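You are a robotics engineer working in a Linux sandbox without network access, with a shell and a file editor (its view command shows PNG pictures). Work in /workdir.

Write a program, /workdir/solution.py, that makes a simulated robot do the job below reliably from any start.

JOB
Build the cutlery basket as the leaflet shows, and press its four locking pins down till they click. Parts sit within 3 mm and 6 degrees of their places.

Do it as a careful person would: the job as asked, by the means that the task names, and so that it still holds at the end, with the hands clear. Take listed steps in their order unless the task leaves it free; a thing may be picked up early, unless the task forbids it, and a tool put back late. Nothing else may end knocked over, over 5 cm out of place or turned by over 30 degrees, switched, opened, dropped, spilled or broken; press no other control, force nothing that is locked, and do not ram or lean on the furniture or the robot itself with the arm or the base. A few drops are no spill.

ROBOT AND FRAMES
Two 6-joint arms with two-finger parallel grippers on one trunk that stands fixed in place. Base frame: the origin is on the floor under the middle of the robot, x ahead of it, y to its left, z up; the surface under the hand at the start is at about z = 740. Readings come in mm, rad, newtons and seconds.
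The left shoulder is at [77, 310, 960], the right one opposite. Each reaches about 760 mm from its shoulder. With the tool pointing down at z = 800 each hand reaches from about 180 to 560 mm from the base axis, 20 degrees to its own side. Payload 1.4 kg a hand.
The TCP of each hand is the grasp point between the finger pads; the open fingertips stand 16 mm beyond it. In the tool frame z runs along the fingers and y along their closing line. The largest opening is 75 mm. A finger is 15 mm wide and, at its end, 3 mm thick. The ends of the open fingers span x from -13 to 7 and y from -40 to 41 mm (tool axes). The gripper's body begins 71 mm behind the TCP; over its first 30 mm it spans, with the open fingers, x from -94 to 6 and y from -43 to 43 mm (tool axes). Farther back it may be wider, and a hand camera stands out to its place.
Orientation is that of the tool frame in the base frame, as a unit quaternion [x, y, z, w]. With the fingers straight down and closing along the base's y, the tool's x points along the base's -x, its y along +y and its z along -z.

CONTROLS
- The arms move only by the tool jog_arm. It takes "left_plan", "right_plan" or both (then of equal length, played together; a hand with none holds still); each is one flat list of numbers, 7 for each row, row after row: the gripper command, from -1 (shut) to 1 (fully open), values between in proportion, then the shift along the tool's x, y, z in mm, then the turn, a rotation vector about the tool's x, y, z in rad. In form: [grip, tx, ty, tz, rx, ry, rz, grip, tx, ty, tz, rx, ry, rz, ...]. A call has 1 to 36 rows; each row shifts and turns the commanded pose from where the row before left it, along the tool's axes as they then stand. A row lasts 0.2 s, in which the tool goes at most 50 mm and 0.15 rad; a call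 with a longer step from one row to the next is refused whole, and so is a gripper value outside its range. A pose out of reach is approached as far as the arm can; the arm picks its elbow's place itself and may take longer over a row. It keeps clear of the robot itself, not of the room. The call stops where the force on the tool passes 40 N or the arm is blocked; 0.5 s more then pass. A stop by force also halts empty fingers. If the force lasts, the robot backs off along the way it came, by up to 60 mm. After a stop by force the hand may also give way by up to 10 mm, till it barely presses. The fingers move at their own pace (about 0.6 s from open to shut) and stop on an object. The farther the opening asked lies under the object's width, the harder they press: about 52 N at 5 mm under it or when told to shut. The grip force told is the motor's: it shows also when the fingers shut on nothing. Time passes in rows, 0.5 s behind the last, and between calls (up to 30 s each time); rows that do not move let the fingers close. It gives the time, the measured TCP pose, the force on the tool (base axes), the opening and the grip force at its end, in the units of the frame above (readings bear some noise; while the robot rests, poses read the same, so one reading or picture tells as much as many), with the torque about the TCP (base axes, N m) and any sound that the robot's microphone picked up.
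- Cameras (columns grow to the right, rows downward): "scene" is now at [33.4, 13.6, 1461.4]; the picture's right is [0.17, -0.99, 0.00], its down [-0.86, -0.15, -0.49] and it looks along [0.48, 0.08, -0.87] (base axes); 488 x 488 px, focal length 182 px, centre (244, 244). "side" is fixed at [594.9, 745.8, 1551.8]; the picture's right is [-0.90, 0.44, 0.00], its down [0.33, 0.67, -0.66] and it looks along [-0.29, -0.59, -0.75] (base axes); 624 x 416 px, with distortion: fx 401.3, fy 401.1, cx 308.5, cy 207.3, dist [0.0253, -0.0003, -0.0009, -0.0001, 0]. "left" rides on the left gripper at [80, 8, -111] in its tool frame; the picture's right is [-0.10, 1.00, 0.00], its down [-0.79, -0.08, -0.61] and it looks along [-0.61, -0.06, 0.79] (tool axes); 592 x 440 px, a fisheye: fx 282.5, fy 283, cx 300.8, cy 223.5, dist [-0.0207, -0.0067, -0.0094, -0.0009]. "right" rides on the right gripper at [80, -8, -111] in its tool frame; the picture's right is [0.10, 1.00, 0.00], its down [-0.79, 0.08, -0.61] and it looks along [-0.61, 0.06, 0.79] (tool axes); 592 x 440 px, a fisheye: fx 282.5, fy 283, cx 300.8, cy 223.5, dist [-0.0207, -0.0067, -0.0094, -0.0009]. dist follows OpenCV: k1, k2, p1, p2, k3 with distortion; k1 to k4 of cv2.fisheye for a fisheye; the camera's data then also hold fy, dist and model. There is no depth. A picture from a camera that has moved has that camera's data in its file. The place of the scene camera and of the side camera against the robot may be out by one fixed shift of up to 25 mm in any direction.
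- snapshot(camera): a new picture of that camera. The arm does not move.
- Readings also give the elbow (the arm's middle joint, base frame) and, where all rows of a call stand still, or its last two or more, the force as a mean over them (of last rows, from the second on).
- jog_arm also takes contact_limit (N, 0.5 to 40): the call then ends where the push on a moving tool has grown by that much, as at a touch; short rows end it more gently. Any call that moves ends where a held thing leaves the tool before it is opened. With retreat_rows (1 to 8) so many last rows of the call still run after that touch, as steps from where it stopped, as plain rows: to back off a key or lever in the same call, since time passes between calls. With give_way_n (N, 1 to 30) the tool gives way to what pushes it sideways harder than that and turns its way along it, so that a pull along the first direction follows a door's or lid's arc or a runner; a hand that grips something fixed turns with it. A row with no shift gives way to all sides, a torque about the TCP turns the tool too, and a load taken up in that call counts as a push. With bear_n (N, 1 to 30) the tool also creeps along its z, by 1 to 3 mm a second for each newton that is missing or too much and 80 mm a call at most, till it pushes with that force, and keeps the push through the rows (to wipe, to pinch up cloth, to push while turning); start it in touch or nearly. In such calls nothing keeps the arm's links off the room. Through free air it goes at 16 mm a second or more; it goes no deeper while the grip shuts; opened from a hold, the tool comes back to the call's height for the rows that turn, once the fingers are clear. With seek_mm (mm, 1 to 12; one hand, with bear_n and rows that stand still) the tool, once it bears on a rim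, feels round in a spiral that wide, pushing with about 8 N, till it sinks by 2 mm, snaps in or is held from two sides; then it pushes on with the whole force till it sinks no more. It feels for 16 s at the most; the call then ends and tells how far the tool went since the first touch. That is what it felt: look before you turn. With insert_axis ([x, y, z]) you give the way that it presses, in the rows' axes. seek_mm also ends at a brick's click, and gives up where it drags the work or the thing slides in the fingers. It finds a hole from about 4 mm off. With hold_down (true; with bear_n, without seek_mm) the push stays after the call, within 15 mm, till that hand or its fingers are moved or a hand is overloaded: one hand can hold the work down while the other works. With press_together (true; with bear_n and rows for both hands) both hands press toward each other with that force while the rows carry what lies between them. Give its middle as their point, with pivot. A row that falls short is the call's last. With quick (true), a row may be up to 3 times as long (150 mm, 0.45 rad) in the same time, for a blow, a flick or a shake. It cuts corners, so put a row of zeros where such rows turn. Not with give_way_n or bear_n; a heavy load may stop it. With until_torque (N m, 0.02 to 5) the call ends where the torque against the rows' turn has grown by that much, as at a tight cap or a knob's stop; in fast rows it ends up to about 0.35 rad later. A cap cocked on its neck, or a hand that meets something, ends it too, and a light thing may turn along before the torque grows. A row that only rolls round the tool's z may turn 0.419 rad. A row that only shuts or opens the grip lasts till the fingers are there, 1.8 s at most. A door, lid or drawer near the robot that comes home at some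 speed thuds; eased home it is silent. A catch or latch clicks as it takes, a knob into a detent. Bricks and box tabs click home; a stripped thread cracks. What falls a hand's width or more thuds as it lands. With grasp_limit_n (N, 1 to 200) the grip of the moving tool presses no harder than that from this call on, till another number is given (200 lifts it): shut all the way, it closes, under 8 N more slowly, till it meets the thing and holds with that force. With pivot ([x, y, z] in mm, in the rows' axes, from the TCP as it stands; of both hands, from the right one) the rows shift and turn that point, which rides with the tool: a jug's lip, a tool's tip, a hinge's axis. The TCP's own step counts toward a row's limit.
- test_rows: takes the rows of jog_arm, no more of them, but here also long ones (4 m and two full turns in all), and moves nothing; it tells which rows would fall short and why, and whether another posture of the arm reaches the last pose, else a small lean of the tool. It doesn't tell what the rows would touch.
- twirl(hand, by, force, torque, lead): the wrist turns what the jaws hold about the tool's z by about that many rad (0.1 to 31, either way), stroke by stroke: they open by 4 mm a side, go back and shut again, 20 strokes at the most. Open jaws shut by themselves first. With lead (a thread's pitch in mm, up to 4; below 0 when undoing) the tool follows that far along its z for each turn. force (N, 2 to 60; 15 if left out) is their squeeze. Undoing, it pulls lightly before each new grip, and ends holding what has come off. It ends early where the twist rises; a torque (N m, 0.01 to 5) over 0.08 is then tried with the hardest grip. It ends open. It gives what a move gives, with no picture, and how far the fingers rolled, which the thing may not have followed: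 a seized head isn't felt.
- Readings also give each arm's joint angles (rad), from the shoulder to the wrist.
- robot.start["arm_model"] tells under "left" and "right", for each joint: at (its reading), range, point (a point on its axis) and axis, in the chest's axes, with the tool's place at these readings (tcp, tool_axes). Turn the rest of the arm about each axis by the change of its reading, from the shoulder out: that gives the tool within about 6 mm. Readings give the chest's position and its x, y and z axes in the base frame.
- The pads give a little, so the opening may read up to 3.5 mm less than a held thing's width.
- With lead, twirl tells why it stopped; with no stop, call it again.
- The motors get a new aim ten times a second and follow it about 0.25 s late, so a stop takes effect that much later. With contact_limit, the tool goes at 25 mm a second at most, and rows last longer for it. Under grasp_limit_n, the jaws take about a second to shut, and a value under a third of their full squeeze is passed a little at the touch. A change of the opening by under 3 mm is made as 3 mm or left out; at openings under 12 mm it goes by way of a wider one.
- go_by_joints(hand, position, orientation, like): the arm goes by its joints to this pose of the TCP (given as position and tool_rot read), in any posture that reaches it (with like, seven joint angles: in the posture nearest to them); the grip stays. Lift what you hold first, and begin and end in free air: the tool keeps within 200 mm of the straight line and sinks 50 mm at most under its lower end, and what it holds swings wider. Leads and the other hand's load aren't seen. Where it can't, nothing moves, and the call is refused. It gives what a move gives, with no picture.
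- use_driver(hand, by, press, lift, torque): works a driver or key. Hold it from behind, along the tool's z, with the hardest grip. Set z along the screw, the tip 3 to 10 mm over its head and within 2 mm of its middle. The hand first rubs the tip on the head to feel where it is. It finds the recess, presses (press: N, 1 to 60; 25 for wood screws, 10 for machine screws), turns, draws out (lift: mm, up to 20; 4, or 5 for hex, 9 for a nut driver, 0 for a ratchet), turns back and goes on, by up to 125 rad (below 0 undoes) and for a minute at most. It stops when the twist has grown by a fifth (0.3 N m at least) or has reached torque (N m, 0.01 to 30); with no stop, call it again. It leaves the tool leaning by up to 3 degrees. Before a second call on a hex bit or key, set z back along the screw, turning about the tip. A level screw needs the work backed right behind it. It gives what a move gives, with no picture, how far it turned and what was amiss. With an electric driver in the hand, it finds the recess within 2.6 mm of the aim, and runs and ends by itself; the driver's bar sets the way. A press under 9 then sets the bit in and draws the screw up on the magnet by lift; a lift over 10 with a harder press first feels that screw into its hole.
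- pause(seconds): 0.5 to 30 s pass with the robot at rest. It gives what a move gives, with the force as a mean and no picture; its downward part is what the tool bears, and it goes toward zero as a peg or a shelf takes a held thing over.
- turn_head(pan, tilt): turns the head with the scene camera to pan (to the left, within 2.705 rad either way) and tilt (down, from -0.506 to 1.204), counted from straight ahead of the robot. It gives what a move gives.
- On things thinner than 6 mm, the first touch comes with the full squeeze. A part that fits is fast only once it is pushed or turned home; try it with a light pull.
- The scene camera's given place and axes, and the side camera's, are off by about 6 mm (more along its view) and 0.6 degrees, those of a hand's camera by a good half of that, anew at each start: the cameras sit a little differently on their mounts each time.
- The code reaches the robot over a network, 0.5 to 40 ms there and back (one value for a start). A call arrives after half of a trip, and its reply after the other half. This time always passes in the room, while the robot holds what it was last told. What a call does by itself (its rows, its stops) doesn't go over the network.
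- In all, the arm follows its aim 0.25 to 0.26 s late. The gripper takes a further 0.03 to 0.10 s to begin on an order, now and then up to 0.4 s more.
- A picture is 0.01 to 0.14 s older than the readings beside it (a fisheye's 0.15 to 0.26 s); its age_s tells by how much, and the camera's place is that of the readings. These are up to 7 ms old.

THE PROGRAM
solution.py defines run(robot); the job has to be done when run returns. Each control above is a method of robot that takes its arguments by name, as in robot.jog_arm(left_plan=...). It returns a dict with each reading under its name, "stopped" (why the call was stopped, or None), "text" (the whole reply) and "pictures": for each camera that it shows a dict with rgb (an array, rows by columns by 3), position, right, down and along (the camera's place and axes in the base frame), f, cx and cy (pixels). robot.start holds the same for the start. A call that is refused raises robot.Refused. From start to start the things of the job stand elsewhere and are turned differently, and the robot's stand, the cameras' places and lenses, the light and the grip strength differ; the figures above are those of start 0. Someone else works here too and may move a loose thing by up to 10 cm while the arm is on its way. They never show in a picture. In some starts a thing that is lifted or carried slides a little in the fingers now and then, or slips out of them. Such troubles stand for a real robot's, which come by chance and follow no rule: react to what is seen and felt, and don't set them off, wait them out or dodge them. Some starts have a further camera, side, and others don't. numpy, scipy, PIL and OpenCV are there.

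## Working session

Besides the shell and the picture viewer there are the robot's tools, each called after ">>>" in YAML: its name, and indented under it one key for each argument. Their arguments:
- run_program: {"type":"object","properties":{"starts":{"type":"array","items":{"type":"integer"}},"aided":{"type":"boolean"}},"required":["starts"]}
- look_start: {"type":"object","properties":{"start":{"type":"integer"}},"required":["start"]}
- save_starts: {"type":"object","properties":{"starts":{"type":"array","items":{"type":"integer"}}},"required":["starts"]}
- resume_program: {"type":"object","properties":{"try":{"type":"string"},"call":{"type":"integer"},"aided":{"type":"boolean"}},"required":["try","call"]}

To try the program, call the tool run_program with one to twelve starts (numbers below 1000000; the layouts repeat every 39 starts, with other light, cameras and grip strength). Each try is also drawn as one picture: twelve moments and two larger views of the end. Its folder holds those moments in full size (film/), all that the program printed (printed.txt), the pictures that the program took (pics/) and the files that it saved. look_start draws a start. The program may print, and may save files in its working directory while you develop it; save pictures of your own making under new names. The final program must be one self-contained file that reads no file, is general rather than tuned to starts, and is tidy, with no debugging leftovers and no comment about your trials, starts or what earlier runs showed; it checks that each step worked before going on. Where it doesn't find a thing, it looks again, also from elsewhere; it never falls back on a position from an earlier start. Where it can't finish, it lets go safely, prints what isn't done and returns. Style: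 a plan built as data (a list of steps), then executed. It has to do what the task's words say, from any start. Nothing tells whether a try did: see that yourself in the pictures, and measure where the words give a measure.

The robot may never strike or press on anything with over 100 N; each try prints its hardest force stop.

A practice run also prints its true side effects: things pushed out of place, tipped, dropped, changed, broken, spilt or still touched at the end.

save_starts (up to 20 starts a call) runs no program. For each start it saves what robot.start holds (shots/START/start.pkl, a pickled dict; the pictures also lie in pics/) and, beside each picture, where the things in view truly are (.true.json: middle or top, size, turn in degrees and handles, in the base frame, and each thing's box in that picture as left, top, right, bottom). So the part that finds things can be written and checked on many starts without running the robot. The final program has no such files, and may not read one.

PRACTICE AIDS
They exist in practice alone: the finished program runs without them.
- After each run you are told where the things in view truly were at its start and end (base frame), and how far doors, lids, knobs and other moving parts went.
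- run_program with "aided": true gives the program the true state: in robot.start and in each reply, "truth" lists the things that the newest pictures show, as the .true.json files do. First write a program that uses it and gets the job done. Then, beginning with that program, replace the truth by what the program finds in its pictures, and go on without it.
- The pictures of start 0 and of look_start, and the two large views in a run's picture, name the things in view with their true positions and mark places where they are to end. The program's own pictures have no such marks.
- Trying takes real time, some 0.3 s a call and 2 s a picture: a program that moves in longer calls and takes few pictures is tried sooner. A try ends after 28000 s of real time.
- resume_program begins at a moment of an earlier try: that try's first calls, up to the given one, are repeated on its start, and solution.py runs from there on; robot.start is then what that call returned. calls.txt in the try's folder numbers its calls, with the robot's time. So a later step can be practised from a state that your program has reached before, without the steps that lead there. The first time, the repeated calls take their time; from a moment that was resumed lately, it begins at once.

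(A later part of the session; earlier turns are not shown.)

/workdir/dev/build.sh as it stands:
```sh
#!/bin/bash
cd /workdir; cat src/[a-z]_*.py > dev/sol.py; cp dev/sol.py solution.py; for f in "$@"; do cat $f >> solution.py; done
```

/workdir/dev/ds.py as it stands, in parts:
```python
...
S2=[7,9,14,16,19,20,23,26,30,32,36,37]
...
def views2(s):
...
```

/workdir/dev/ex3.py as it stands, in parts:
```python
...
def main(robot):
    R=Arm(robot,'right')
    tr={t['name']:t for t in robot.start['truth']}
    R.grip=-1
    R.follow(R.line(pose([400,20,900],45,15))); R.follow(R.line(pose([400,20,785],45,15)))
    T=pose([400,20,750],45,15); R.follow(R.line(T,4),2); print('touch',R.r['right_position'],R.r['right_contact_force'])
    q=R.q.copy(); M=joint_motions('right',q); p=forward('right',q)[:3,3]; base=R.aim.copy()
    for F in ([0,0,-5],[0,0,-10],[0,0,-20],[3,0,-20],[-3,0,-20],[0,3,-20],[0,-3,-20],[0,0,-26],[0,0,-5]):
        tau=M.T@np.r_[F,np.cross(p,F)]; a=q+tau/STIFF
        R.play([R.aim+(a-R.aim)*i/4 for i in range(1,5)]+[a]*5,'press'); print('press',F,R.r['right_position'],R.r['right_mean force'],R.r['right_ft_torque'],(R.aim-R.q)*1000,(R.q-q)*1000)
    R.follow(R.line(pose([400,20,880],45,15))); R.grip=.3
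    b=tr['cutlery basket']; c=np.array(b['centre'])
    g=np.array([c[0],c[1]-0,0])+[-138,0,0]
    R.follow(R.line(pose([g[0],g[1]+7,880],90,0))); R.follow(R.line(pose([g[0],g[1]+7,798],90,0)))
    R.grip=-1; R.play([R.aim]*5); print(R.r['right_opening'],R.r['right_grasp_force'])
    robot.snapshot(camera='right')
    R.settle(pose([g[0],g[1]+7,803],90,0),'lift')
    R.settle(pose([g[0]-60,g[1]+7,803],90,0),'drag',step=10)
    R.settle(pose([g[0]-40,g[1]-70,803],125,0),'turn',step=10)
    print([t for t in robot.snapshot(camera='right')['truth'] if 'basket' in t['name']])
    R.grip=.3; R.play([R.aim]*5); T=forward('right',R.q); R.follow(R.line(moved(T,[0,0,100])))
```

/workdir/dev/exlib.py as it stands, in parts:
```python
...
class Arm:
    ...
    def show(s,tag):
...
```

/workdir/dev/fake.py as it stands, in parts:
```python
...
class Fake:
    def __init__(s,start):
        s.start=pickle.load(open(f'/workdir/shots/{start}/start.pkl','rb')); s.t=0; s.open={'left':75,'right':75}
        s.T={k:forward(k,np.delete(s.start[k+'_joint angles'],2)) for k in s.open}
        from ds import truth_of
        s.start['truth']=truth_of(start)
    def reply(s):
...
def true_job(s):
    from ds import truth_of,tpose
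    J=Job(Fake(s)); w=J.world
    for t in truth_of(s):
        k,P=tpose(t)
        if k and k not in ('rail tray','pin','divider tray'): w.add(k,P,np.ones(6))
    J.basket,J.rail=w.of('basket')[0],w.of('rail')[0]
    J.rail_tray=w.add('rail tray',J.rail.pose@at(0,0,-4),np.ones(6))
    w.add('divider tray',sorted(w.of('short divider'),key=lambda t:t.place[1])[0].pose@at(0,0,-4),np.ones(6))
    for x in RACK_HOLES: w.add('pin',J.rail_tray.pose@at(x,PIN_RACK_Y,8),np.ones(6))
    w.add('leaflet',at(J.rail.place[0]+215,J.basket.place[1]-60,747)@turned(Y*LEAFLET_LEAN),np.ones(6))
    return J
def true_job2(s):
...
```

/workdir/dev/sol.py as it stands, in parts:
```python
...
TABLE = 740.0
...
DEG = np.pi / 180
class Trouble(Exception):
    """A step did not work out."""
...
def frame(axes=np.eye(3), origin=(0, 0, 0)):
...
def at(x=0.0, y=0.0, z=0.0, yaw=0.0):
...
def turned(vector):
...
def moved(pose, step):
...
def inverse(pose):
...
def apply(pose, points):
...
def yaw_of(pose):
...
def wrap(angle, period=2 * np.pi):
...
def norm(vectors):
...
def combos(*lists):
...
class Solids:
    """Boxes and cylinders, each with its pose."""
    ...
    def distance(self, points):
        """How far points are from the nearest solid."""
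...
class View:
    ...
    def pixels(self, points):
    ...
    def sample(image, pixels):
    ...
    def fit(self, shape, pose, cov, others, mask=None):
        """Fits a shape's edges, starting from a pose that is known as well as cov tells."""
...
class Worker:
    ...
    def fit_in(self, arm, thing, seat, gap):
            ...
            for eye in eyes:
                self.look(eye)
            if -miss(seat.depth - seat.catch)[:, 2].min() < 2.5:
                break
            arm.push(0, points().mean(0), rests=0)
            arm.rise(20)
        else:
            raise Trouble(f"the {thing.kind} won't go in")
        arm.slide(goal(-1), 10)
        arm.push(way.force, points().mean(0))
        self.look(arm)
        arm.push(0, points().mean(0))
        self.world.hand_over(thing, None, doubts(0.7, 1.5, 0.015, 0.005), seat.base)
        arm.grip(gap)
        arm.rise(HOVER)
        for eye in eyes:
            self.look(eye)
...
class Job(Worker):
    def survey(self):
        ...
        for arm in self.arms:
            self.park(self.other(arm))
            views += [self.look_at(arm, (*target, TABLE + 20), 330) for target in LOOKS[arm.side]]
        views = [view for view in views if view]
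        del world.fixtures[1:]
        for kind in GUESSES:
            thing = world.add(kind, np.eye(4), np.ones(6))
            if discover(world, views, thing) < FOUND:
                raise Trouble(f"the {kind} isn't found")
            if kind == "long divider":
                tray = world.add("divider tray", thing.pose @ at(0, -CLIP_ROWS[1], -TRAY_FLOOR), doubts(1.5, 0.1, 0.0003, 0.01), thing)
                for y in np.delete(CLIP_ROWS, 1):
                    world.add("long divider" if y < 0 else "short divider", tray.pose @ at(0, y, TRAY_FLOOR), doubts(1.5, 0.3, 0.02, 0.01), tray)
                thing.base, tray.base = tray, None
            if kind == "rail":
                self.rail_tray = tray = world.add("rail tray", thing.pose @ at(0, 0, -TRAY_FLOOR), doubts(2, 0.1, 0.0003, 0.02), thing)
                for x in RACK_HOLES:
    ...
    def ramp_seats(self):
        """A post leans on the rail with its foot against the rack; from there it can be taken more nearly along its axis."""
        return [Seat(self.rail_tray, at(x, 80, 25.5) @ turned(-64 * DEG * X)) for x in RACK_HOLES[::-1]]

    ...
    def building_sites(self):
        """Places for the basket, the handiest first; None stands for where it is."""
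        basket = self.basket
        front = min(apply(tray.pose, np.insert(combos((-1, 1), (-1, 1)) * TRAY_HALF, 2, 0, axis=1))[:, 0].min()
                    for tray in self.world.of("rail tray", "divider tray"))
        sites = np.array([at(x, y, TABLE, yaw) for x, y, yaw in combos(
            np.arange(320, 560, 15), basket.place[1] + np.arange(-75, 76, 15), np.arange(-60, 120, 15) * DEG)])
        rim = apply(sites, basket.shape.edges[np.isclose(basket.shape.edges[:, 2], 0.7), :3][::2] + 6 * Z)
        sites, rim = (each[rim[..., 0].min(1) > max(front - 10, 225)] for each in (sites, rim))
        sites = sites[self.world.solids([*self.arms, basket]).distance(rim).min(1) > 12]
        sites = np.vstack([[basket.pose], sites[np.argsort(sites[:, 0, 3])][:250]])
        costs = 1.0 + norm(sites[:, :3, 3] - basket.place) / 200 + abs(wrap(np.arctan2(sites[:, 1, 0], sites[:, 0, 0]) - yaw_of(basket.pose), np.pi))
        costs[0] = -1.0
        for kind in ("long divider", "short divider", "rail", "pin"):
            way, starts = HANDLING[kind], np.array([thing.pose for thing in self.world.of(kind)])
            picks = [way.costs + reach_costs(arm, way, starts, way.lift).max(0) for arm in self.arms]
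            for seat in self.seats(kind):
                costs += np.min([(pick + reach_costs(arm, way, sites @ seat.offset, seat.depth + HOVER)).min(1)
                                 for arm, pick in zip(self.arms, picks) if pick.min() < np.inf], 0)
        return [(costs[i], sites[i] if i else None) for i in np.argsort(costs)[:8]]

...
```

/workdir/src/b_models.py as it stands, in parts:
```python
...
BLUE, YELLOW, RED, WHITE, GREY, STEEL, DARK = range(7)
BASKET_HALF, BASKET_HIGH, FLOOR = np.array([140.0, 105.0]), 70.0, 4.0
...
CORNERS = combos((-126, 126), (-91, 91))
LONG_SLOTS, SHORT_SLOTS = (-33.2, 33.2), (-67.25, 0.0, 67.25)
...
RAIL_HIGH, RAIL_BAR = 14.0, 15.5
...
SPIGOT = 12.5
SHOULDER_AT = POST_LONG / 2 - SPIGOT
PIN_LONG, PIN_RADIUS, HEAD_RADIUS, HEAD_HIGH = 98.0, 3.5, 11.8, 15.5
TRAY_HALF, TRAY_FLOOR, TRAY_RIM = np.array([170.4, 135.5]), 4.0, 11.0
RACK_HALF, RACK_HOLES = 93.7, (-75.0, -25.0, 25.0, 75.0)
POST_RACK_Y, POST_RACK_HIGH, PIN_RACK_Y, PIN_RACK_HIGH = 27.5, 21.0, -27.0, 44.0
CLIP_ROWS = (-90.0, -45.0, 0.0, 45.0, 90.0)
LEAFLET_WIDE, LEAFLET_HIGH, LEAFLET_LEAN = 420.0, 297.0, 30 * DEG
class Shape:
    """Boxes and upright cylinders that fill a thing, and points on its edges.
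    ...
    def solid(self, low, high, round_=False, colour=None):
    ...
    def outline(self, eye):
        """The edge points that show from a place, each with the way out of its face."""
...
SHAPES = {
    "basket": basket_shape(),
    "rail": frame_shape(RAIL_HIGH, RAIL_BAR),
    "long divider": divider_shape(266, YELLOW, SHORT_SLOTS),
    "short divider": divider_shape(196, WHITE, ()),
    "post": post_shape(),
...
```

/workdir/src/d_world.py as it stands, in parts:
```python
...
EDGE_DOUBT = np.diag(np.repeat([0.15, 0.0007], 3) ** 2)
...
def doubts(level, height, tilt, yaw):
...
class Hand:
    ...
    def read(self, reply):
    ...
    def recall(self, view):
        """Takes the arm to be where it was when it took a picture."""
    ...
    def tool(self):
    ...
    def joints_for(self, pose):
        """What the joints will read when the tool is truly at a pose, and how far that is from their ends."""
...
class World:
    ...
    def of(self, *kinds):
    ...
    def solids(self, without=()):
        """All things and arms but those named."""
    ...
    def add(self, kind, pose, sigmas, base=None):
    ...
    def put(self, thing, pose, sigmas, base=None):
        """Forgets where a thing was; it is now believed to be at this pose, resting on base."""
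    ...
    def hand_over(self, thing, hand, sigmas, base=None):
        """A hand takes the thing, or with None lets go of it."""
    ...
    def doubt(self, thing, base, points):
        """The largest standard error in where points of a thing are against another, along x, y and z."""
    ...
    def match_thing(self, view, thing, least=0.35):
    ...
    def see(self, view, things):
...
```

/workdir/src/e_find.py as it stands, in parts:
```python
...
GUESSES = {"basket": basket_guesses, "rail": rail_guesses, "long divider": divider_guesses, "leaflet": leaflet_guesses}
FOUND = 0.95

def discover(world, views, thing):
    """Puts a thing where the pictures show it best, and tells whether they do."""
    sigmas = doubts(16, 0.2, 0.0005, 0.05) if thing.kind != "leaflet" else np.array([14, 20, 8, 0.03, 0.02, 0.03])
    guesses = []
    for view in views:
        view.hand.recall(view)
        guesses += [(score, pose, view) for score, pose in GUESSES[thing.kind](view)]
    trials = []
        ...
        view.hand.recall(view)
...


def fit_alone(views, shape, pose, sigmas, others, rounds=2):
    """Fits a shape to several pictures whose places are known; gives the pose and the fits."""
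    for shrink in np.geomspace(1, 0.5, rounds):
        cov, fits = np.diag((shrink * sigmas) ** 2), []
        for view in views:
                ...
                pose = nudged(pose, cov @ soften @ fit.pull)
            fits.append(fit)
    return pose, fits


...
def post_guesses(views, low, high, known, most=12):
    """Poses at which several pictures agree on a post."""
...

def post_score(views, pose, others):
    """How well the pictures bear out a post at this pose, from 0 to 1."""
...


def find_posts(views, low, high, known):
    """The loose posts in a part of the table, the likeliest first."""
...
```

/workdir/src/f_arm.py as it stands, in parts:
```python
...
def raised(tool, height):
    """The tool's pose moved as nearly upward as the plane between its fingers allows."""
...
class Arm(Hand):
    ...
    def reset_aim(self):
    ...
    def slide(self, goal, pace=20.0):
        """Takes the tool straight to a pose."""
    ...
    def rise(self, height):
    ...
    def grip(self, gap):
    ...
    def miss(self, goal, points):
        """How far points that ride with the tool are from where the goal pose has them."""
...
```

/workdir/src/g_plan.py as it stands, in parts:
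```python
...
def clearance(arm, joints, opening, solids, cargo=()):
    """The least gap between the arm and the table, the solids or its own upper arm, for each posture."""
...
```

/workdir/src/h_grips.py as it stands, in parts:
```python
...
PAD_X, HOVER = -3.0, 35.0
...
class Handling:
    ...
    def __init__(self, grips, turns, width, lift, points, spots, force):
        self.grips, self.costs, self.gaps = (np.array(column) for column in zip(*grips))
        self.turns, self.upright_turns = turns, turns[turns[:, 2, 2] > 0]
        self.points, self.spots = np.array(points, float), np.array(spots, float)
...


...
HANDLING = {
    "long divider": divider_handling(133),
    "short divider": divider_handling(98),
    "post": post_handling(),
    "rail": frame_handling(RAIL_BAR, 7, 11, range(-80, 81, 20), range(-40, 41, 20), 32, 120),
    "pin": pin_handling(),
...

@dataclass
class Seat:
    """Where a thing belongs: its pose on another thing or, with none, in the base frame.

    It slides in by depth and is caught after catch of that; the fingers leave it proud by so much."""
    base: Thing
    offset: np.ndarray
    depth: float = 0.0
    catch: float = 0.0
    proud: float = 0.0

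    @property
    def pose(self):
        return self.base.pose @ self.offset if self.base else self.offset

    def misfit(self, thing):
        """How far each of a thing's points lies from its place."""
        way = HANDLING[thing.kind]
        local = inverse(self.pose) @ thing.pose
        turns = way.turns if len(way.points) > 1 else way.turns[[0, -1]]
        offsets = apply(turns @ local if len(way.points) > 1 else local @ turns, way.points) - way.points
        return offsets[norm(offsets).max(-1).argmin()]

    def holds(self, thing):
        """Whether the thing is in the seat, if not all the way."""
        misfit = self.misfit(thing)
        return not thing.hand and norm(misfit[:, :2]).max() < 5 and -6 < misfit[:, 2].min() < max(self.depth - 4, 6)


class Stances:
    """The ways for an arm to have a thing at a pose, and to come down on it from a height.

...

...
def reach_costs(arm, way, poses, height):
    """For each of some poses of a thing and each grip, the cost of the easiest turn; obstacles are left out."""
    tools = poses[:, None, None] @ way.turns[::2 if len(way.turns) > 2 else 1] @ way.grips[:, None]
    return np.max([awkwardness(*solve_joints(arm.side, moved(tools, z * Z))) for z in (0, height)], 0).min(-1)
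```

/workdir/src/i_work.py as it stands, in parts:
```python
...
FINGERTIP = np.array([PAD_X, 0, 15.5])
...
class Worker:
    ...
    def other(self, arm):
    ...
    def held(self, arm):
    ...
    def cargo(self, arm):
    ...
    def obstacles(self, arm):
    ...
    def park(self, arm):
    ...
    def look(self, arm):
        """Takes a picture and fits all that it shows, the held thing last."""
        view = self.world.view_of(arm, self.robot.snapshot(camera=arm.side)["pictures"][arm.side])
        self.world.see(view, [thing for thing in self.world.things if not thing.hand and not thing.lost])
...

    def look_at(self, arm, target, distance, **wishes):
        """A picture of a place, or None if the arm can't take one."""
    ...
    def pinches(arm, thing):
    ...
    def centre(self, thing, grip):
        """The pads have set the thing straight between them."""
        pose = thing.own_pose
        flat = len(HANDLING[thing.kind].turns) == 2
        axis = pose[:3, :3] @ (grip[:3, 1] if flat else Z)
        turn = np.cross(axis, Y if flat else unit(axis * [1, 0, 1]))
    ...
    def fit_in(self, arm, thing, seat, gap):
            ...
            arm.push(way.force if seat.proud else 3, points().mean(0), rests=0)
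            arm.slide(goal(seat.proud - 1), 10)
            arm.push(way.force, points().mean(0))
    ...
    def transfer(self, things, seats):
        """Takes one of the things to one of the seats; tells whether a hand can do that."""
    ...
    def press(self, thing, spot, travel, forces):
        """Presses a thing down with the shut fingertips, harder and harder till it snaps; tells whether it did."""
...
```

```bash
cd /workdir; python3 - <<'E'
s=open('src/h_grips.py').read()
old=s[s.index("@dataclass\nclass Seat"):s.index("class Stances")]
new='''@dataclass
class Seat:
    """Where the fingers leave a thing: its pose on another thing or, with none, in the base frame.

    It slides in by depth and is caught after catch of that; then it still stands proud by so much."""
    base: Thing
    offset: np.ndarray
    depth: float = 0.0
    catch: float = 0.0
    proud: float = 0.0

    @property
    def pose(self):
        return self.base.pose @ self.offset if self.base else self.offset

    def misfit(self, thing):
        """How far each of a thing's points lies from its final place."""
        way, local = HANDLING[thing.kind], inverse(self.pose) @ thing.pose
        poses = way.turns @ local if way.flat else local @ way.turns
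        offsets = apply(poses, way.points) - way.points + self.proud * Z
        return offsets[norm(offsets).max(-1).argmin()]

    def holds(self, thing):
        """Whether the thing is in the seat, if not all the way."""
        misfit = self.misfit(thing)
        return not thing.hand and norm(misfit[:, :2]).max() < 5 and -8 < misfit[:, 2].min() < max(self.depth - 4, 8)


'''
s=s.replace(old,new)
s=s.replace("self.turns, self.upright_turns = turns, turns[turns[:, 2, 2] > 0]","self.turns, self.upright_turns, self.flat = turns, turns[turns[:, 2, 2] > 0], len(turns) == 2")
s=s.replace("way.turns[::2 if len(way.turns) > 2 else 1]","way.turns[::1 if way.flat else 2]")
open('src/h_grips.py','w').write(s)
s=open('src/i_work.py').read()
s=s.replace("goal(seat.proud - 1)","goal(-1)")
s=s.replace('''        pose = thing.own_pose
        flat = len(HANDLING[thing.kind].turns) == 2
''','''        pose, flat = thing.own_pose, HANDLING[thing.kind].flat
''')
open('src/i_work.py','w').write(s)
s=open('src/e_find.py').read()
s=s.replace('''    sigmas = doubts(16, 0.2, 0.0005, 0.05) if''','''    sigmas = doubts(16, 0.2, 0.0005, 0.05) if''')
old=s[s.index("def find_posts("):]
new='''def try_post(views, guess, others):
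    """Fits a post to the nearest pictures; gives how well they bear it out, from 0 to 1, and its pose."""
    near = sorted((view for view in views if view.sample(view.free, view.pixels(guess[:3, 3])) > 0.5),
                  key=lambda view: norm(view.pose[:3, 3] - guess[:3, 3]))[:5]
    pose = fit_alone(near, SHAPES["post"], guess, np.array([1.5, 1.5, 3, 0.08, 0.08, 1e-3]), others)
    fits = [view.fit(SHAPES["post"], pose, 4 * EDGE_DOUBT, others) for view in near]
    return sum(fit.points * fit.support for fit in fits) / (40 + sum(fit.points for fit in fits)), pose


def find_posts(views, low, high, known):
    """The loose posts in a part of the table, each with a score, the likeliest first."""
    found, kept = [], []
    for hint, guess in post_guesses(views, low, high, known):
        score, pose = try_post(views, guess, Solids(known))
        found.append((hint + score, pose))
    for score, pose in sorted(found, key=lambda pair: -pair[0]):
        if Solids([(SHAPES["post"], other) for _, other in kept]).distance(apply(pose, np.outer((-22, 0, 22), Z))).min() > 5:
            kept.append((score, pose))
    return kept


'''
s=s[:s.index("def post_score(")]+new
s=s.replace('''    """Fits a shape to several pictures whose places are known; gives the pose and the fits."""''','''    """Fits a shape to several pictures whose places are known."""''')
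s=s.replace("cov, fits = np.diag((shrink * sigmas) ** 2), []","cov = np.diag((shrink * sigmas) ** 2)").replace("            fits.append(fit)\n    return pose, fits\n","    return pose\n")
open('src/e_find.py','w').write(s)
E
cat > src/j_job.py <<'E'
# ---------------------------------------------------------------- the job

LOOKS = {"right": [(330, -350), (500, -350), (500, -50), (350, -50)], "left": [(330, 300), (500, 300), (450, 100)]}
PIN_PROUD = 10.0
PRESS_FORCES = (9, 14, 19, 24, 30)


def slab(top):
    """Stands for whatever may lie on the table unseen."""
    shape = Shape(DARK)
    shape.solid((0, -900, 700), (1200, 900, top))
    return shape, np.eye(4)


class Job(Worker):
    """The steps of the job.  Each does only what is still missing, so it can be tried again."""

    def __init__(self, robot):
        super().__init__(robot)
        self.dice, self.setbacks, self.views = np.random.default_rng(0), 0, []
        self.basket = self.rail_tray = None

    def scan(self, arm, targets, distance, unseen, **wishes):
        """Pictures of places on the table; after a setback they are taken from elsewhere."""
        self.park(self.other(arm))
        self.world.fixtures += unseen
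        try:
            astray = self.dice.normal(size=(len(targets), 2)) * 25 * min(self.setbacks, 2)
            views = [self.look_at(arm, (*target, TABLE + 20), distance, **wishes) for target in targets + astray]
        finally:
            del self.world.fixtures[1:]
        return [view for view in views if view]

    def survey(self):
        world = self.world
        world.things.clear()
        unseen = [slab(850)] + [(SHAPES["leaflet"], at(530, y, TABLE) @ turned(LEAFLET_LEAN * Y)) for y in (-200, 200)]
        for arm in self.arms:
            arm.reset_aim()
        self.views = [view for arm in self.arms for view in self.scan(arm, LOOKS[arm.side], 330, unseen)]
        for kind in GUESSES:
            thing = world.add(kind, np.eye(4), np.ones(6))
            if discover(world, self.views, thing) < FOUND:
                raise Trouble(f"the {kind} isn't found")
            if kind == "long divider":
                tray = self.add_tray("divider tray", thing, -CLIP_ROWS[1], doubts(1.5, 0.1, 0.0003, 0.01))
                for y in np.delete(CLIP_ROWS, 1):
                    world.add("long divider" if y < 0 else "short divider", tray.pose @ at(0, y, TRAY_FLOOR),
                              doubts(1.5, 0.3, 0.02, 0.01), tray)
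            if kind == "rail":
                self.rail_tray = tray = self.add_tray("rail tray", thing, 0, doubts(2, 0.1, 0.0003, 0.02))
                for x in RACK_HOLES:
                    world.add("pin", tray.pose @ at(x, PIN_RACK_Y, 8), doubts(0.7, 0.5, 0.03, 0.001), tray)
            for view in self.views:
                world.see(view, world.things[world.things.index(thing):])
        self.basket = world.of("basket")[0]

    def add_tray(self, kind, part, y, sigmas):
        tray = self.world.add(kind, part.pose @ at(0, y, -TRAY_FLOOR), sigmas, part)
        part.base, tray.base = tray, None
        return tray

    def known(self):
        return [(thing.shape, thing.pose) for thing in self.world.things if not thing.lost] + self.world.fixtures

    def count_posts(self):
        """Finds the posts: those in the rack, then those that lie or stand about."""
        world, unseen = self.world, [slab(822)]
        views = self.scan(self.right, apply(self.rail_tray.pose, [(-50, 60, 0), (70, 60, 0)])[:, :2], 250, unseen)
        for seat in self.free(self.rack_seats(), "post"):
            score, pose = try_post(views + self.views[:4], seat.pose, Solids(self.known()))
            if score > 0.48 and norm(pose[:3, 3] - seat.pose[:3, 3]) < 5:
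                world.add("post", seat.pose, doubts(0.7, 0.3, 0.01, 0.001), self.rail_tray)
        for view in views:
            world.see(view, world.of("post"))
        self.search_posts(self.rail_tray.place[:2] + (25, 50), views)

    def search_posts(self, middle, views):
        """Looks for the missing posts round a place, and looks again where it is in doubt."""
        world, unseen = self.world, [slab(822)]
        reach = np.array([215, 170]) + 60 * min(self.setbacks, 2)
        targets = middle + reach * [(-0.7, -0.45), (-0.7, 0.6), (0, 0.6), (0.65, 0.6), (0.65, -0.45)]
        for bar, steepness in ((0.75, 90), (0.68, 65), (0.55, 90)):
            if len(world.of("post")) == 4:
                return
            views = views + self.scan(self.right, targets, 250, unseen, steepness=steepness * DEG)
            found = find_posts(views, middle - reach, middle + reach, self.known())[:5 - len(world.of("post"))]
            for score, pose in found[:4 - len(world.of("post"))]:
                if score > bar:
                    world.add("post", pose, doubts(2, 2.5, 0.05, 0.001))
            targets = np.array([pose[:2, 3] for score, pose in found if score <= bar] or [middle])
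        if len(world.of("post")) < 4:
            raise Trouble("a post isn't found")

    def rack_seats(self):
        return [Seat(self.rail_tray, at(x, POST_RACK_Y, POST_RACK_HIGH + SHOULDER_AT), SPIGOT, 7) for x in RACK_HOLES]

    def ramp_seats(self):
        """A post leans on the rail with its foot against the rack; from there it can be taken more nearly along its axis."""
        return [Seat(self.rail_tray, at(x, 80, 25.5) @ turned(-64 * DEG * X)) for x in RACK_HOLES]

    def seats(self, kind):
        """The basket's seats for a kind of part, those farthest from the robot first."""
        basket, top = self.basket, BASKET_HIGH + 2 * SHOULDER_AT
        return sorted({
            "long divider": [Seat(basket, at(0, y, FLOOR), BASKET_HIGH - FLOOR, 9) for y in LONG_SLOTS],
            "short divider": [Seat(basket, at(x, 0, FLOOR, np.pi / 2), BASKET_HIGH - FLOOR, 9) for x in SHORT_SLOTS],
            "post": [Seat(basket, at(*corner, BASKET_HIGH + SHOULDER_AT), SPIGOT, 7) for corner in CORNERS],
            "rail": [Seat(basket, at(z=top), SPIGOT, 7)],
            "pin": [Seat(basket, at(*corner, top + RAIL_HIGH + HEAD_HIGH - PIN_LONG + PIN_PROUD),
                         PIN_LONG - HEAD_HIGH - PIN_PROUD - 1.5, 8, PIN_PROUD) for corner in CORNERS],
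        }[kind], key=lambda seat: -seat.pose[0, 3])

    def free(self, seats, kind):
        return [seat for seat in seats if not any(map(seat.holds, self.world.of(kind)))]

    def spare(self, seats, kind):
        return [thing for thing in self.world.of(kind) if not any(seat.holds(thing) for seat in seats)]

    def lean_post(self, posts):
        """Leans one of some posts on the rail, where that helps; tells whether it could."""
        ramps = self.ramp_seats()
        posts = [post for post in posts if min(norm(post.place - ramp.pose[:3, 3]) for ramp in ramps) > 12]
        ramps = [ramp for ramp in ramps if all(norm(post.place - ramp.pose[:3, 3]) > 32 for post in self.world.of("post"))]
        return self.transfer(posts, ramps)

    def gather_posts(self, count):
        """Stands loose posts in the rack till it holds so many, or none of them can be taken yet."""
        rack = self.rack_seats()
        for _ in range(6):
            loose = self.spare(rack, "post")
            if len(loose) <= 4 - count or not (self.transfer(loose, self.free(rack, "post")) or self.lean_post(loose)):
                return

    def building_sites(self):
        """Places for the basket, the handiest first; None stands for where it is."""
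        basket = self.basket
        front = min(apply(tray.pose, np.insert(combos((-1, 1), (-1, 1)) * TRAY_HALF, 2, 0, axis=1))[:, 0].min()
                    for tray in self.world.of("rail tray", "divider tray"))
        sites = np.array([at(x, y, TABLE, yaw) for x, y, yaw in combos(
            np.arange(320, 560, 15), basket.place[1] + np.arange(-75, 76, 15), np.arange(-60, 120, 15) * DEG)])
        rim = apply(sites, basket.shape.edges[np.isclose(basket.shape.edges[:, 2], 0.7), :3][::2] + 6 * Z)
        sites, rim = (each[rim[..., 0].min(1) > max(front - 10, 225)] for each in (sites, rim))
        sites = sites[self.world.solids([*self.arms, basket]).distance(rim).min(1) > 12]
        sites = np.vstack([[basket.pose], sites[np.argsort(sites[:, 0, 3])][:250]])
        turns = wrap(np.arctan2(sites[:, 1, 0], sites[:, 0, 0]) - yaw_of(basket.pose), np.pi)
        costs = 1.0 + norm(sites[:, :3, 3] - basket.place) / 200 + abs(turns)
        costs[0] = -1.0
        for kind in ("long divider", "short divider", "rail", "pin"):
            way, starts = HANDLING[kind], np.array([thing.pose for thing in self.world.of(kind)])
            picks = [way.costs + reach_costs(arm, way, starts, way.lift).max(0) for arm in self.arms]
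            for seat in self.seats(kind):
                costs += np.min([(pick + reach_costs(arm, way, sites @ seat.offset, seat.depth + HOVER)).min(1)
                                 for arm, pick in zip(self.arms, picks)], 0)
        return [sites[i] if i else None for i in np.argsort(costs)[:8]]

    def bring_basket(self):
        for site in self.building_sites():
            if site is None or self.transfer([self.basket], [Seat(None, site)]):
                return

    def install(self, kind, count):
        """Fits parts of a kind till the basket holds so many."""
        seats = self.seats(kind)
        for _ in range(3):
            free, spare = self.free(seats, kind), self.spare(seats, kind)
            if len(seats) - len(free) >= count:
                return self.settle(kind) if kind != "pin" else None
            if not (self.transfer(spare, free[:1]) or self.transfer(spare, free[1:]) or kind == "post" and self.lean_post(spare)):
                raise Trouble(f"no hand can take a {kind} to its seat")
        raise Trouble(f"the {kind} doesn't stay in its seat")

    def seated(self, kind):
        return [(thing, seat) for seat in self.seats(kind) for thing in self.world.of(kind) if seat.holds(thing)]

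    def settle(self, kind):
        """Presses down what stands too high."""
        for thing, seat in self.seated(kind):
            for _ in range(4):
                heights = seat.misfit(thing)[:, 2]
                if heights.max() < 2.5:
                    break
                self.press(thing, HANDLING[kind].spots[heights.argmax()], heights.max(), PRESS_FORCES[:2 + self.setbacks])
            else:
                raise Trouble(f"the {kind} doesn't go right down")

    def lock_pins(self, count):
        """Presses pins down till so many have clicked."""
        for pin, seat in self.seated("pin")[:count]:
            if not pin.locked:
                snapped = self.press(pin, PIN_LONG * Z, max(seat.misfit(pin)[0, 2], 0), PRESS_FORCES)
                pin.locked = snapped or (pin.fit.used and seat.misfit(pin)[0, 2] < 1 and self.setbacks > 0)
                if not pin.locked:
                    raise Trouble("a pin hasn't clicked")

    def inspect(self):
        """Looks at the finished basket from both sides."""
        for arm in self.arms:
            self.park(self.other(arm))
            self.look_at(arm, self.basket.place + 100 * Z, 280, steepness=65 * DEG)
        for kind in ("long divider", "short divider", "post", "rail", "pin"):
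            if self.free(self.seats(kind), kind):
                raise Trouble(f"a {kind} is out of its seat")
            self.settle(kind)

    def withdraw(self):
        for arm in self.arms:
            self.park(arm)

    def find_again(self, thing):
        """Looks for a lost thing where it has been, and then round about."""
        world, place = self.world, thing.place
        arm = self.left if place[1] > 60 else self.right
        places = [place[:2]] + [seat.pose[:2, 3] for seat in thing.haunts if norm(seat.pose[:2, 3] - place[:2]) > 80]
        views = [view for steepness in (90, 55) for view in self.scan(arm, np.array(places), 260, [slab(822)], steepness=steepness * DEG)]
        for seat in thing.haunts:
            world.put(thing, seat.pose, doubts(3, 3, 0.03, 0.02), seat.base)
            fits = []
            for view in views:
                view.hand.recall(view)
                fits.append(world.match_thing(view, thing, least=1))
            if sum(fit.points * fit.support for fit in fits) > 0.55 * (20 + sum(fit.points for fit in fits)):
                thing.lost = False
                for view in views:
                    world.see(view, [thing])
                return
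        if thing.kind == "post":
            world.things.remove(thing)
            self.search_posts(place[:2], views)
        elif thing.kind in ("basket", "rail") and discover(world, views, thing) > FOUND:
            thing.lost = False
        else:
            raise Trouble(f"the {thing.kind} is lost")

    def recover(self):
        """Frees the arms, finds what is lost, and fits or puts back what a hand still holds."""
        for arm in self.arms:
            for thing in self.held(arm):
                if not self.pinches(arm, thing):
                    self.world.hand_over(thing, None, np.zeros(6))
                    thing.lost = True
            if not self.held(arm):
                arm.grip(max(arm.gap, 32))
            if clearance(arm, arm.joints, arm.gap, self.obstacles(arm), self.cargo(arm)) < 12:
                arm.rise(40)
        for thing in [thing for thing in self.world.things if thing.lost]:
            self.find_again(thing)
        if self.errand and self.errand.thing.hand:
            self.deliver(self.errand.seat if self.setbacks < 3 else self.errand.thing.haunts[0])

    def attempt(self, step, *arguments):
        """Tries a step till it has worked; tells whether it has."""
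        for self.setbacks in range(7):
            try:
                if self.setbacks:
                    self.recover()
                step(self, *arguments)
                return True
            except (Trouble, self.robot.Refused) as trouble:
                print(f"Setback: {trouble}")
        return False

    def give_up(self):
        """Lowers what a hand still holds till it rests, lets go and withdraws."""
        for arm in self.arms:
            for thing in self.held(arm):
                for _ in range(60):
                    goal = moved(arm.tool(), -8 * Z)
                    arm.slide(goal)
                    if norm(arm.miss(goal, FINGERTIP)) > 5:
                        break
                self.world.hand_over(thing, None, np.zeros(6))
                arm.grip(40)
                arm.rise(50)
        self.withdraw()


PARTS = (("long divider", 2), ("short divider", 3), ("post", 4), ("rail", 1), ("pin", 4))
PLAN = [
    ("find the basket, the trays and their parts", Job.survey),
    ("find the posts", Job.count_posts),
    *((f"have {count} of the posts in their rack", Job.gather_posts, count) for count in range(1, 5)),
    ("bring the basket within reach", Job.bring_basket),
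    *((f"fit {kind} {count} of {total}", Job.install, kind, count) for kind, total in PARTS for count in range(1, total + 1)),
    *((f"press pin {count} of 4 till it clicks", Job.lock_pins, count) for count in range(1, 5)),
    ("check the basket", Job.inspect),
    ("take the hands away", Job.withdraw),
]


def run(robot):
    job = Job(robot)
    for done, (_, *step) in enumerate(PLAN):
        if not job.attempt(*step):
            print("Not done: " + "; ".join(text for text, *_ in PLAN[done:]))
            job.attempt(Job.give_up)
            return
    print("The basket is built and its four pins are locked.")
E
cat > dev/log.py <<'E'


# ---- dev logging
import pickle,time,traceback,sys
np.set_printoptions(precision=1,suppress=True,linewidth=220)
_F=open('log.txt','w',buffering=1); _S={'t':0,'n':0,'call':0}
def log(*a): print(f"[{_S['t']:.0f}|{_S['call']}]",*a,file=_F)
def _draw(view,w,gamma=.7):
    im=(255*(np.clip(view.rgb[...,::-1],0,255)/255)**gamma).astype('u1').copy()
    for t in w.things:
        if t.fit is None or not t.fit.points or t.lost: continue
        px=view.outline(t.shape,t.pose,w.solids([t,view.hand]),view.free)[0]
        col=(0,255,0) if t.fit.used else (255,0,255)
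        for p in px: im[int(p[1]+.5),int(p[0]+.5)]=col
    return im
def _wrap(cls,name,after=None,before=None):
    f=getattr(cls,name)
    def g(s,*a,**k):
        if before: before(s,*a,**k)
        r=f(s,*a,**k)
        if after: after(s,r,*a,**k)
        return r
    setattr(cls,name,g)
class Spy:
    def __init__(s,r): s.r=r; s.start=r.start; s.Refused=r.Refused
    def __getattr__(s,n):
        def f(**k):
            _S['call']+=1
            r=getattr(s.r,n)(**k); _S['t']=r.get('t',_S['t']); _S['truth']=r.get('truth',_S.get('truth'))
            if n!='snapshot':
                for l in r['text'].split('\n'):
                    if l.strip() and not l.startswith(('t:','left_','right_','chest','head pan','left joints allow','right joints allow')) and (l not in _S.setdefault('seen',set()) or 'heard' in l or 'stop' in l):
                        _S['seen'].add(l); log('  TEXT',l[:200])
            else:
                for t in r.get('truth') or []:
                    o=_S.setdefault('tr',{}).setdefault(t['name'],[]); c=np.array(t['centre'])
                    if ('tray' in t['name'] or 'basket' in t['name']) and o and norm(o[-1]-c)>2.5: log('  TRUEMOVE',t['name'],o[-1],c)
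                    if not o or norm(o[-1]-c)>2.5: o.append(c)
            return r
        return f
def _tag(t): return t.kind.split()[0][:2]+('T' if 'tray' in t.kind else '')
def _look(s,v,arm):
    _S['n']+=1; cv2.imwrite(f"v{_S['n']:03d}.jpg",_draw(v,s.world),[1,88])
    log(f"  v{_S['n']} {arm.side[0]}",' '.join(f"{_tag(t)}{'*' if t.hand else ''}:{t.fit.points}/{t.fit.support:.2f}{'' if t.fit.used else '!'}"+(f"({norm(t.fit.step[:3]):.1f})" if t.fit.used and norm(t.fit.step[:3])>1 else '') for t in s.world.things if t.fit and (t is _S.get('thing') or t.fit.points>20 and (t.kind=='basket' or not t.fit.used or norm(t.fit.step[:3])>1.5))),_S.get('focus',str)())
_wrap(Worker,'look',_look)
def _run(A,r,goal,points,beyond=0):
    m=A.miss(raised(goal,-beyond),points); log('  run',beyond,m[0],m[-1] if len(m)>1 else '')
_wrap(Arm,'run_in',_run)
_wrap(Arm,'push',lambda A,r,f,p,**k: log('  push',f,apply(A.tool(),p),'F',np.array(A.reply[A.side+'_contact_force'])))
_wrap(Arm,'grip',lambda A,r,g: log('  grip',g,round(A.opening,1)))
def _true(s,t):
    tr=_S.get('truth') or []; ref=s.basket if norm(t.place-s.basket.place)<230 and t is not s.basket else s.rail_tray
    b=[x for x in tr if x['name'].endswith(ref.kind)]; c=[x for x in tr if x['name'].endswith(t.kind)]
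    if not b or not c: return ''
    mid={'post':0,'pin':49,'rail':7,'basket':35}.get(t.kind,38); est=apply(t.pose,mid*Z)-apply(ref.pose,(35 if ref is s.basket else 22)*Z)
    c=min(c,key=lambda x:norm(np.array(x['centre'])-b[0]['centre']-est))
    return f"t-e {np.array(c['centre'])-b[0]['centre']-est} tilt {c['tilt']}"
def _take(s,e):
    T=e.thing.pose@e.turn@e.grip; log('TAKE',e.thing.kind,e.arm.side,f'cost {e.cost:.1f} at',e.thing.place,'tool z',T[:3,2].round(2).tolist(),'phi',round(np.degrees(np.arctan2(-e.grip[0,2],-e.grip[2,2]))),'grip',e.grip[:3,3],e.gap,'q',e.arm.joints_for(T)[0])
    _S['thing']=e.thing; _S['focus']=lambda:_true(s,e.thing)
_wrap(Worker,'take',None,_take)
def _focus(s,t,seat):
    def focus():
        p=seat.misfit(t)
        return f"rel {p[0]}{p[-1] if len(p)>1 else ''} sd {s.world.doubt(t,seat.base,HANDLING[t.kind].points)} {('in '+str(t.own_pose[:3,3])) if t.hand else ''} {_true(s,t)}" if abs(p[:,:2]).max()<30 else ''
    _S['thing']=t; _S['focus']=focus
def _fit(s,arm,t,seat,gap):
    log('FIT',t.kind,'seat',seat.pose[:3,3],seat.base and seat.base.kind); _focus(s,t,seat)
_wrap(Worker,'fit_in',None,_fit)
def _press(s,t,spot,travel,f):
    log('PRESS',t.kind,apply(t.pose,spot),round(travel,1)); _focus(s,t,[b for a,b in s.seated(t.kind) if a is t][0])
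_wrap(Worker,'press',None,_press)
_wrap(Job,'find_again',lambda s,r,t: log('FOUND',t.kind,t.place),lambda s,t: log('SEEK',t.kind,t.place))
_wrap(Job,'search_posts',lambda s,r,*a: log('POSTS',[(p.place.round().tolist(),round(np.degrees(np.arccos(abs(p.pose[2,2]))))) for p in s.world.of('post')]))
def _logged(name,show):
    f=globals()[name]
    def g(*a,**k):
        r=f(*a,**k); show(r,*a); return r
    globals()[name]=g
_logged('find_posts',lambda r,*a: log('  posts',[(round(x,2),p[:3,3].round().tolist()) for x,p in r[:5]]))
_logged('discover',lambda r,w,v,t: log('  discover',t.kind,round(r,2),t.place))
_try=try_post
def try_post(views,guess,others):
    r=_try(views,guess,others)
    if sys._getframe(1).f_code.co_name=='count_posts': log('  rack',round(r[0],2),r[1][:3,3]-guess[:3,3])
    return r
_print=print
def print(*a,**k):
    if not k: log('PRINT',*a)
    _print(*a,**k)
_run_plan=run
def run(robot):
    t0=time.time()
    try: _run_plan(Spy(robot))
    except Exception as e:
        log(traceback.format_exc()); print(repr(e))
    print(_S['t'],_S['n'],round(time.time()-t0))
E
dev/build.sh dev/log.py; cd dev; export OPENBLAS_NUM_THREADS=1; cat > t18.py <<'E'
from ds import *
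from fake import *
def phi(g): return round(np.degrees(np.arccos(abs(g[2,2]))))
for s in (map(int,sys.argv[1:]) if sys.argv[1:] else range(39)):
    J=true_job2(s); out=[]; t0=time.time(); w=J.world
    if s in S2:
        V,T,tp=views2(s); C=J.rail.pose@inverse([P for k,P in T if k=='rail'][0]); w.of('leaflet')[0].own_pose=C@[P for k,P in T if k=='leaflet'][0]
    def take(e): J.errand=e; out.append(f"{e.thing.kind[:2]}{getattr(e.thing,'tilt','')}{'R' if e.thing.kind=='post' and not e.seat.depth else ''}{e.arm.side[0] if e.thing.kind in('rail','basket') or e.arm.side=='left' and e.thing.kind in('post','pin') else ''}:{e.cost:.0f}")
    def deliver(seat): J.errand.thing.own_pose=seat.pose; J.errand.thing.tilt=''
    J.take=take; J.deliver=deliver
    try:
        for text,step,*a in PLAN[2:-6]: step(J,*a)
    except Trouble as e: out.append('FAIL '+str(e))
    print(s,*out,f'{time.time()-t0:.0f}s',flush=True)
E
sed -i 's/s.start=pickle.load/s.Refused=KeyError; s.start=pickle.load/' fake.py
(timeout 570 python3 t18.py $(seq 0 2 38) > /tmp/o1 &  timeout 570 python3 t18.py $(seq 1 2 38) > /tmp/o2; wait); cat /tmp/o1 /tmp/o2 | sort -n
```

```text
0 po0:3 po36:6 bal:2 lo:2 lo:2 sh:2 sh:2 sh:2 po0:2 pol:4 po0:2 po:2 rar:3 pi:2 pil:4 pi:2 pi:2 10s
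1 po116:7 bar:2 lo:2 lo:2 sh:3 sh:2 sh:2 po0:3 po0:3 po0:2 po:2 rar:3 pi:2 pi:3 pi:2 pi:2 7s
2 po0:2 po126:13 lo:2 lo:2 sh:2 sh:2 sh:2 po:3 po0l:3 po0:2 po:3 rar:3 pi:2 pil:4 pi:2 pi:3 10s
3 po25:4 bar:2 lo:2 lo:2 sh:4 sh:2 sh:2 po0:3 po0:3 po:2 po0:2 rar:3 pi:2 pi:4 pi:2 pi:2 7s
4 po90:9 po90:21 po90:9 lo:2 lo:1 sh:2 sh:2 sh:2 po:3 po0l:3 po:2 po:2 rar:3 pi:3 pil:4 pi:2 pi:2 13s
5 po0:2 po114:6 po90l:26 lo:2 lo:2 sh:2 sh:2 sh:2 po:2 po0l:3 po:2 po:2 rar:3 pi:2 pil:4 pi:2 pi:3 14s
6 po0:2 po0:2 po52R:12 po:6 bar:2 lo:2 lo:2 sh:2 sh:2 sh:2 po0:2 po:3 po:2 po:2 rar:3 pi:2 pi:3 pi:2 pi:2 12s
7 po116:6 po90R:10 po:6 bal:2 lo:2 lo:2 sh:2 sh:2 sh:2 po0:2 po0:4 po:2 po:3 rar:3 pi:2 pi:4 pi:2 pi:2 11s
8 po103R:11 po:8 lo:2 lo:2 sh:1 sh:2 sh:2 po0l:3 po:2 po0:3 po0:2 rar:3 pil:4 pi:2 pi:3 pi:2 12s
9 po121:3 po116:7 po90:8 bar:2 lo:3 lo:2 sh:4 sh:2 sh:2 po:3 po:4 po:2 po52R:42 po:6 rar:3 pi:2 pi:4 pi:2 pi:2 12s
10 po0:2 po0:3 po113:7 bar:2 lo:2 lo:2 sh:3 sh:2 sh:2 po0:2 po:3 po:2 po:3 rar:3 pi:2 pi:3 pi:2 pi:2 10s
11 po116:7 bal:2 lo:3 lo:2 sh:3 sh:2 sh:2 po0:3 po0:4 po0:2 po:3 rar:4 pi:2 pi:5 pi:2 pi:2 6s
12 po90:13 po59R:12 po:7 lo:2 lo:2 sh:2 sh:2 sh:2 po0:3 po0l:3 po:2 po:3 rar:3 pi:2 pil:3 pi:2 pi:3 12s
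13 po0:2 po90:11 lo:1 lo:2 sh:2 sh:2 sh:2 po0l:3 po:3 po:3 po0:2 rar:3 pil:3 pi:2 pi:2 pi:2 10s
14 po90:25 po60R:12 po:6 lo:3 lo:2 sh:3 sh:2 sh:2 po0:2 po:3 po:2 po0:2 rar:3 pi:2 pi:3 pi:2 pi:2 11s
15 po54R:15 po:8 bal:2 lo:2 lo:2 sh:2 sh:2 sh:2 po0:2 po:4 po0:2 po0:3 rar:3 pi:2 pi:4 pi:2 pi:2 9s
16 po0:2 po90:11 bar:2 lo:3 lo:2 sh:5 sh:3 sh:2 po0:2 po:3 po:2 po0:3 rar:3 pi:2 pi:3 pi:2 pi:2 8s
17 po21:3 bar:2 lo:2 lo:2 sh:3 sh:2 sh:2 po0:2 po0:3 po0:2 po:2 rar:3 pi:2 pi:2 pi:2 pi:2 7s
18 po90:8 po68R:9 po:5 bar:2 lo:3 lo:2 sh:5 sh:3 sh:2 po0:2 po:3 po:2 po0:3 rar:3 pi:2 pi:3 pi:2 pi:2 8s
19 po0:2 po0:2 po0:2 lo:2 lo:1 sh:2 sh:2 sh:2 pol:3 pol:3 po:2 po0:3 rar:4 pi:3 pil:4 pi:2 pi:4 13s
20 po0:2 po90R:27 po:6 bar:2 lo:2 lo:2 sh:3 sh:2 sh:2 po:2 po:3 po0:3 po0:2 rar:3 pi:2 pi:3 pi:2 pi:2 12s
21 po0:2 po0:3 bar:2 lo:2 lo:2 sh:3 sh:2 sh:2 po0:2 po:3 po0:2 po:2 rar:3 pi:2 pi:3 pi:2 pi:2 8s
22 po90:10 po90:24 bar:2 lo:2 lo:2 sh:2 sh:2 sh:2 po0:2 po0:3 po:2 po:3 rar:3 pi:2 pi:3 pi:2 pi:2 10s
23 po0:3 bar:2 lo:3 lo:2 sh:4 sh:2 sh:2 po0:3 po:4 po0:2 po90:7 rar:4 pi:2 pi:5 pi:2 pi:2 7s
24 po0:2 po28:4 po90R:10 po:7 bar:2 lo:2 lo:2 sh:2 sh:2 sh:2 po:2 po0:3 po:2 po:2 rar:3 pi:2 pi:3 pi:2 pi:2 13s
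25 po90:9 po90:21 bar:2 lo:2 lo:2 sh:3 sh:2 sh:2 po0:2 po0:3 po:2 po:3 rar:3 pi:2 pi:3 pi:2 pi:2 8s
26 po0:3 po48:24 bal:2 lo:3 lo:2 sh:3 sh:2 sh:2 po0:3 po:5 po0:2 po:3 rar:4 pi:2 pi:5 pi:2 pi:3 7s
27 po0:2 bal:2 lo:2 lo:2 sh:2 sh:2 sh:2 po:3 po0:3 po0:2 po0:3 rar:3 pi:2 pi:4 pi:2 pi:2 8s
28 po0:4 po90:9 bar:2 lo:2 lo:2 sh:2 sh:2 sh:2 po:3 po:3 po0:2 po0:3 rar:3 pi:2 pi:4 pi:2 pi:2 9s
29 po0:2 po90:23 po90:13 bal:2 lo:2 lo:2 sh:2 sh:2 sh:2 po:2 pol:3 po:2 po0:3 rar:3 pi:2 pil:4 pi:2 pi:3 13s
30 po41:15 po90R:13 po:6 bal:2 lo:2 lo:2 sh:2 sh:2 sh:2 po0:2 pol:4 po:2 po0:3 rar:3 pi:2 pil:4 pi:2 pi:3 12s
31 po116:6 po90:11 lo:2 lo:2 sh:2 sh:2 sh:2 po:2 po:3 po0:2 po0:2 rar:3 pi:2 pi:3 pi:2 pi:2 10s
32 po0:2 po71R:9 po:6 po71R:9 po:6 lo:2 lo:2 sh:2 sh:2 sh:2 po0:2 po:4 po:2 po:3 rar:3 pi:2 pi:4 pi:2 pi:2 15s
33 po0:2 bal:2 lo:2 lo:2 sh:2 sh:2 sh:2 po:2 po0:3 po0:3 po0:2 rar:3 pi:2 pi:3 pi:2 pi:2 10s
34 po67R:9 po:6 po90R:26 po:7 bar:2 lo:2 lo:2 sh:3 sh:2 sh:2 po0:2 po:3 po0:2 po:3 rar:3 pi:2 pi:3 pi:2 pi:2 13s
35 po0:4 bar:2 lo:3 lo:2 sh:5 sh:3 sh:2 po0:2 po0:3 po0:2 po:3 rar:3 pi:2 pi:3 pi:2 pi:2 7s
36 po115:6 po90:13 po90R:10 po:5 lo:1 lo:2 sh:2 sh:2 sh:2 po:3 po:2 po:3 po0:2 rar:3 pi:3 pi:2 pi:2 pi:2 17s
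37 po0:3 po101:8 po90:23 bar:2 lo:2 lo:2 sh:3 sh:2 sh:2 po0:2 po:3 po:2 po:3 rar:3 pi:2 pi:3 pi:2 pi:2 10s
38 bar:2 lo:2 lo:2 sh:3 sh:2 sh:2 po0:2 po0:3 po0:3 po0:2 rar:3 pi:2 pi:3 pi:2 pi:2 7s
```

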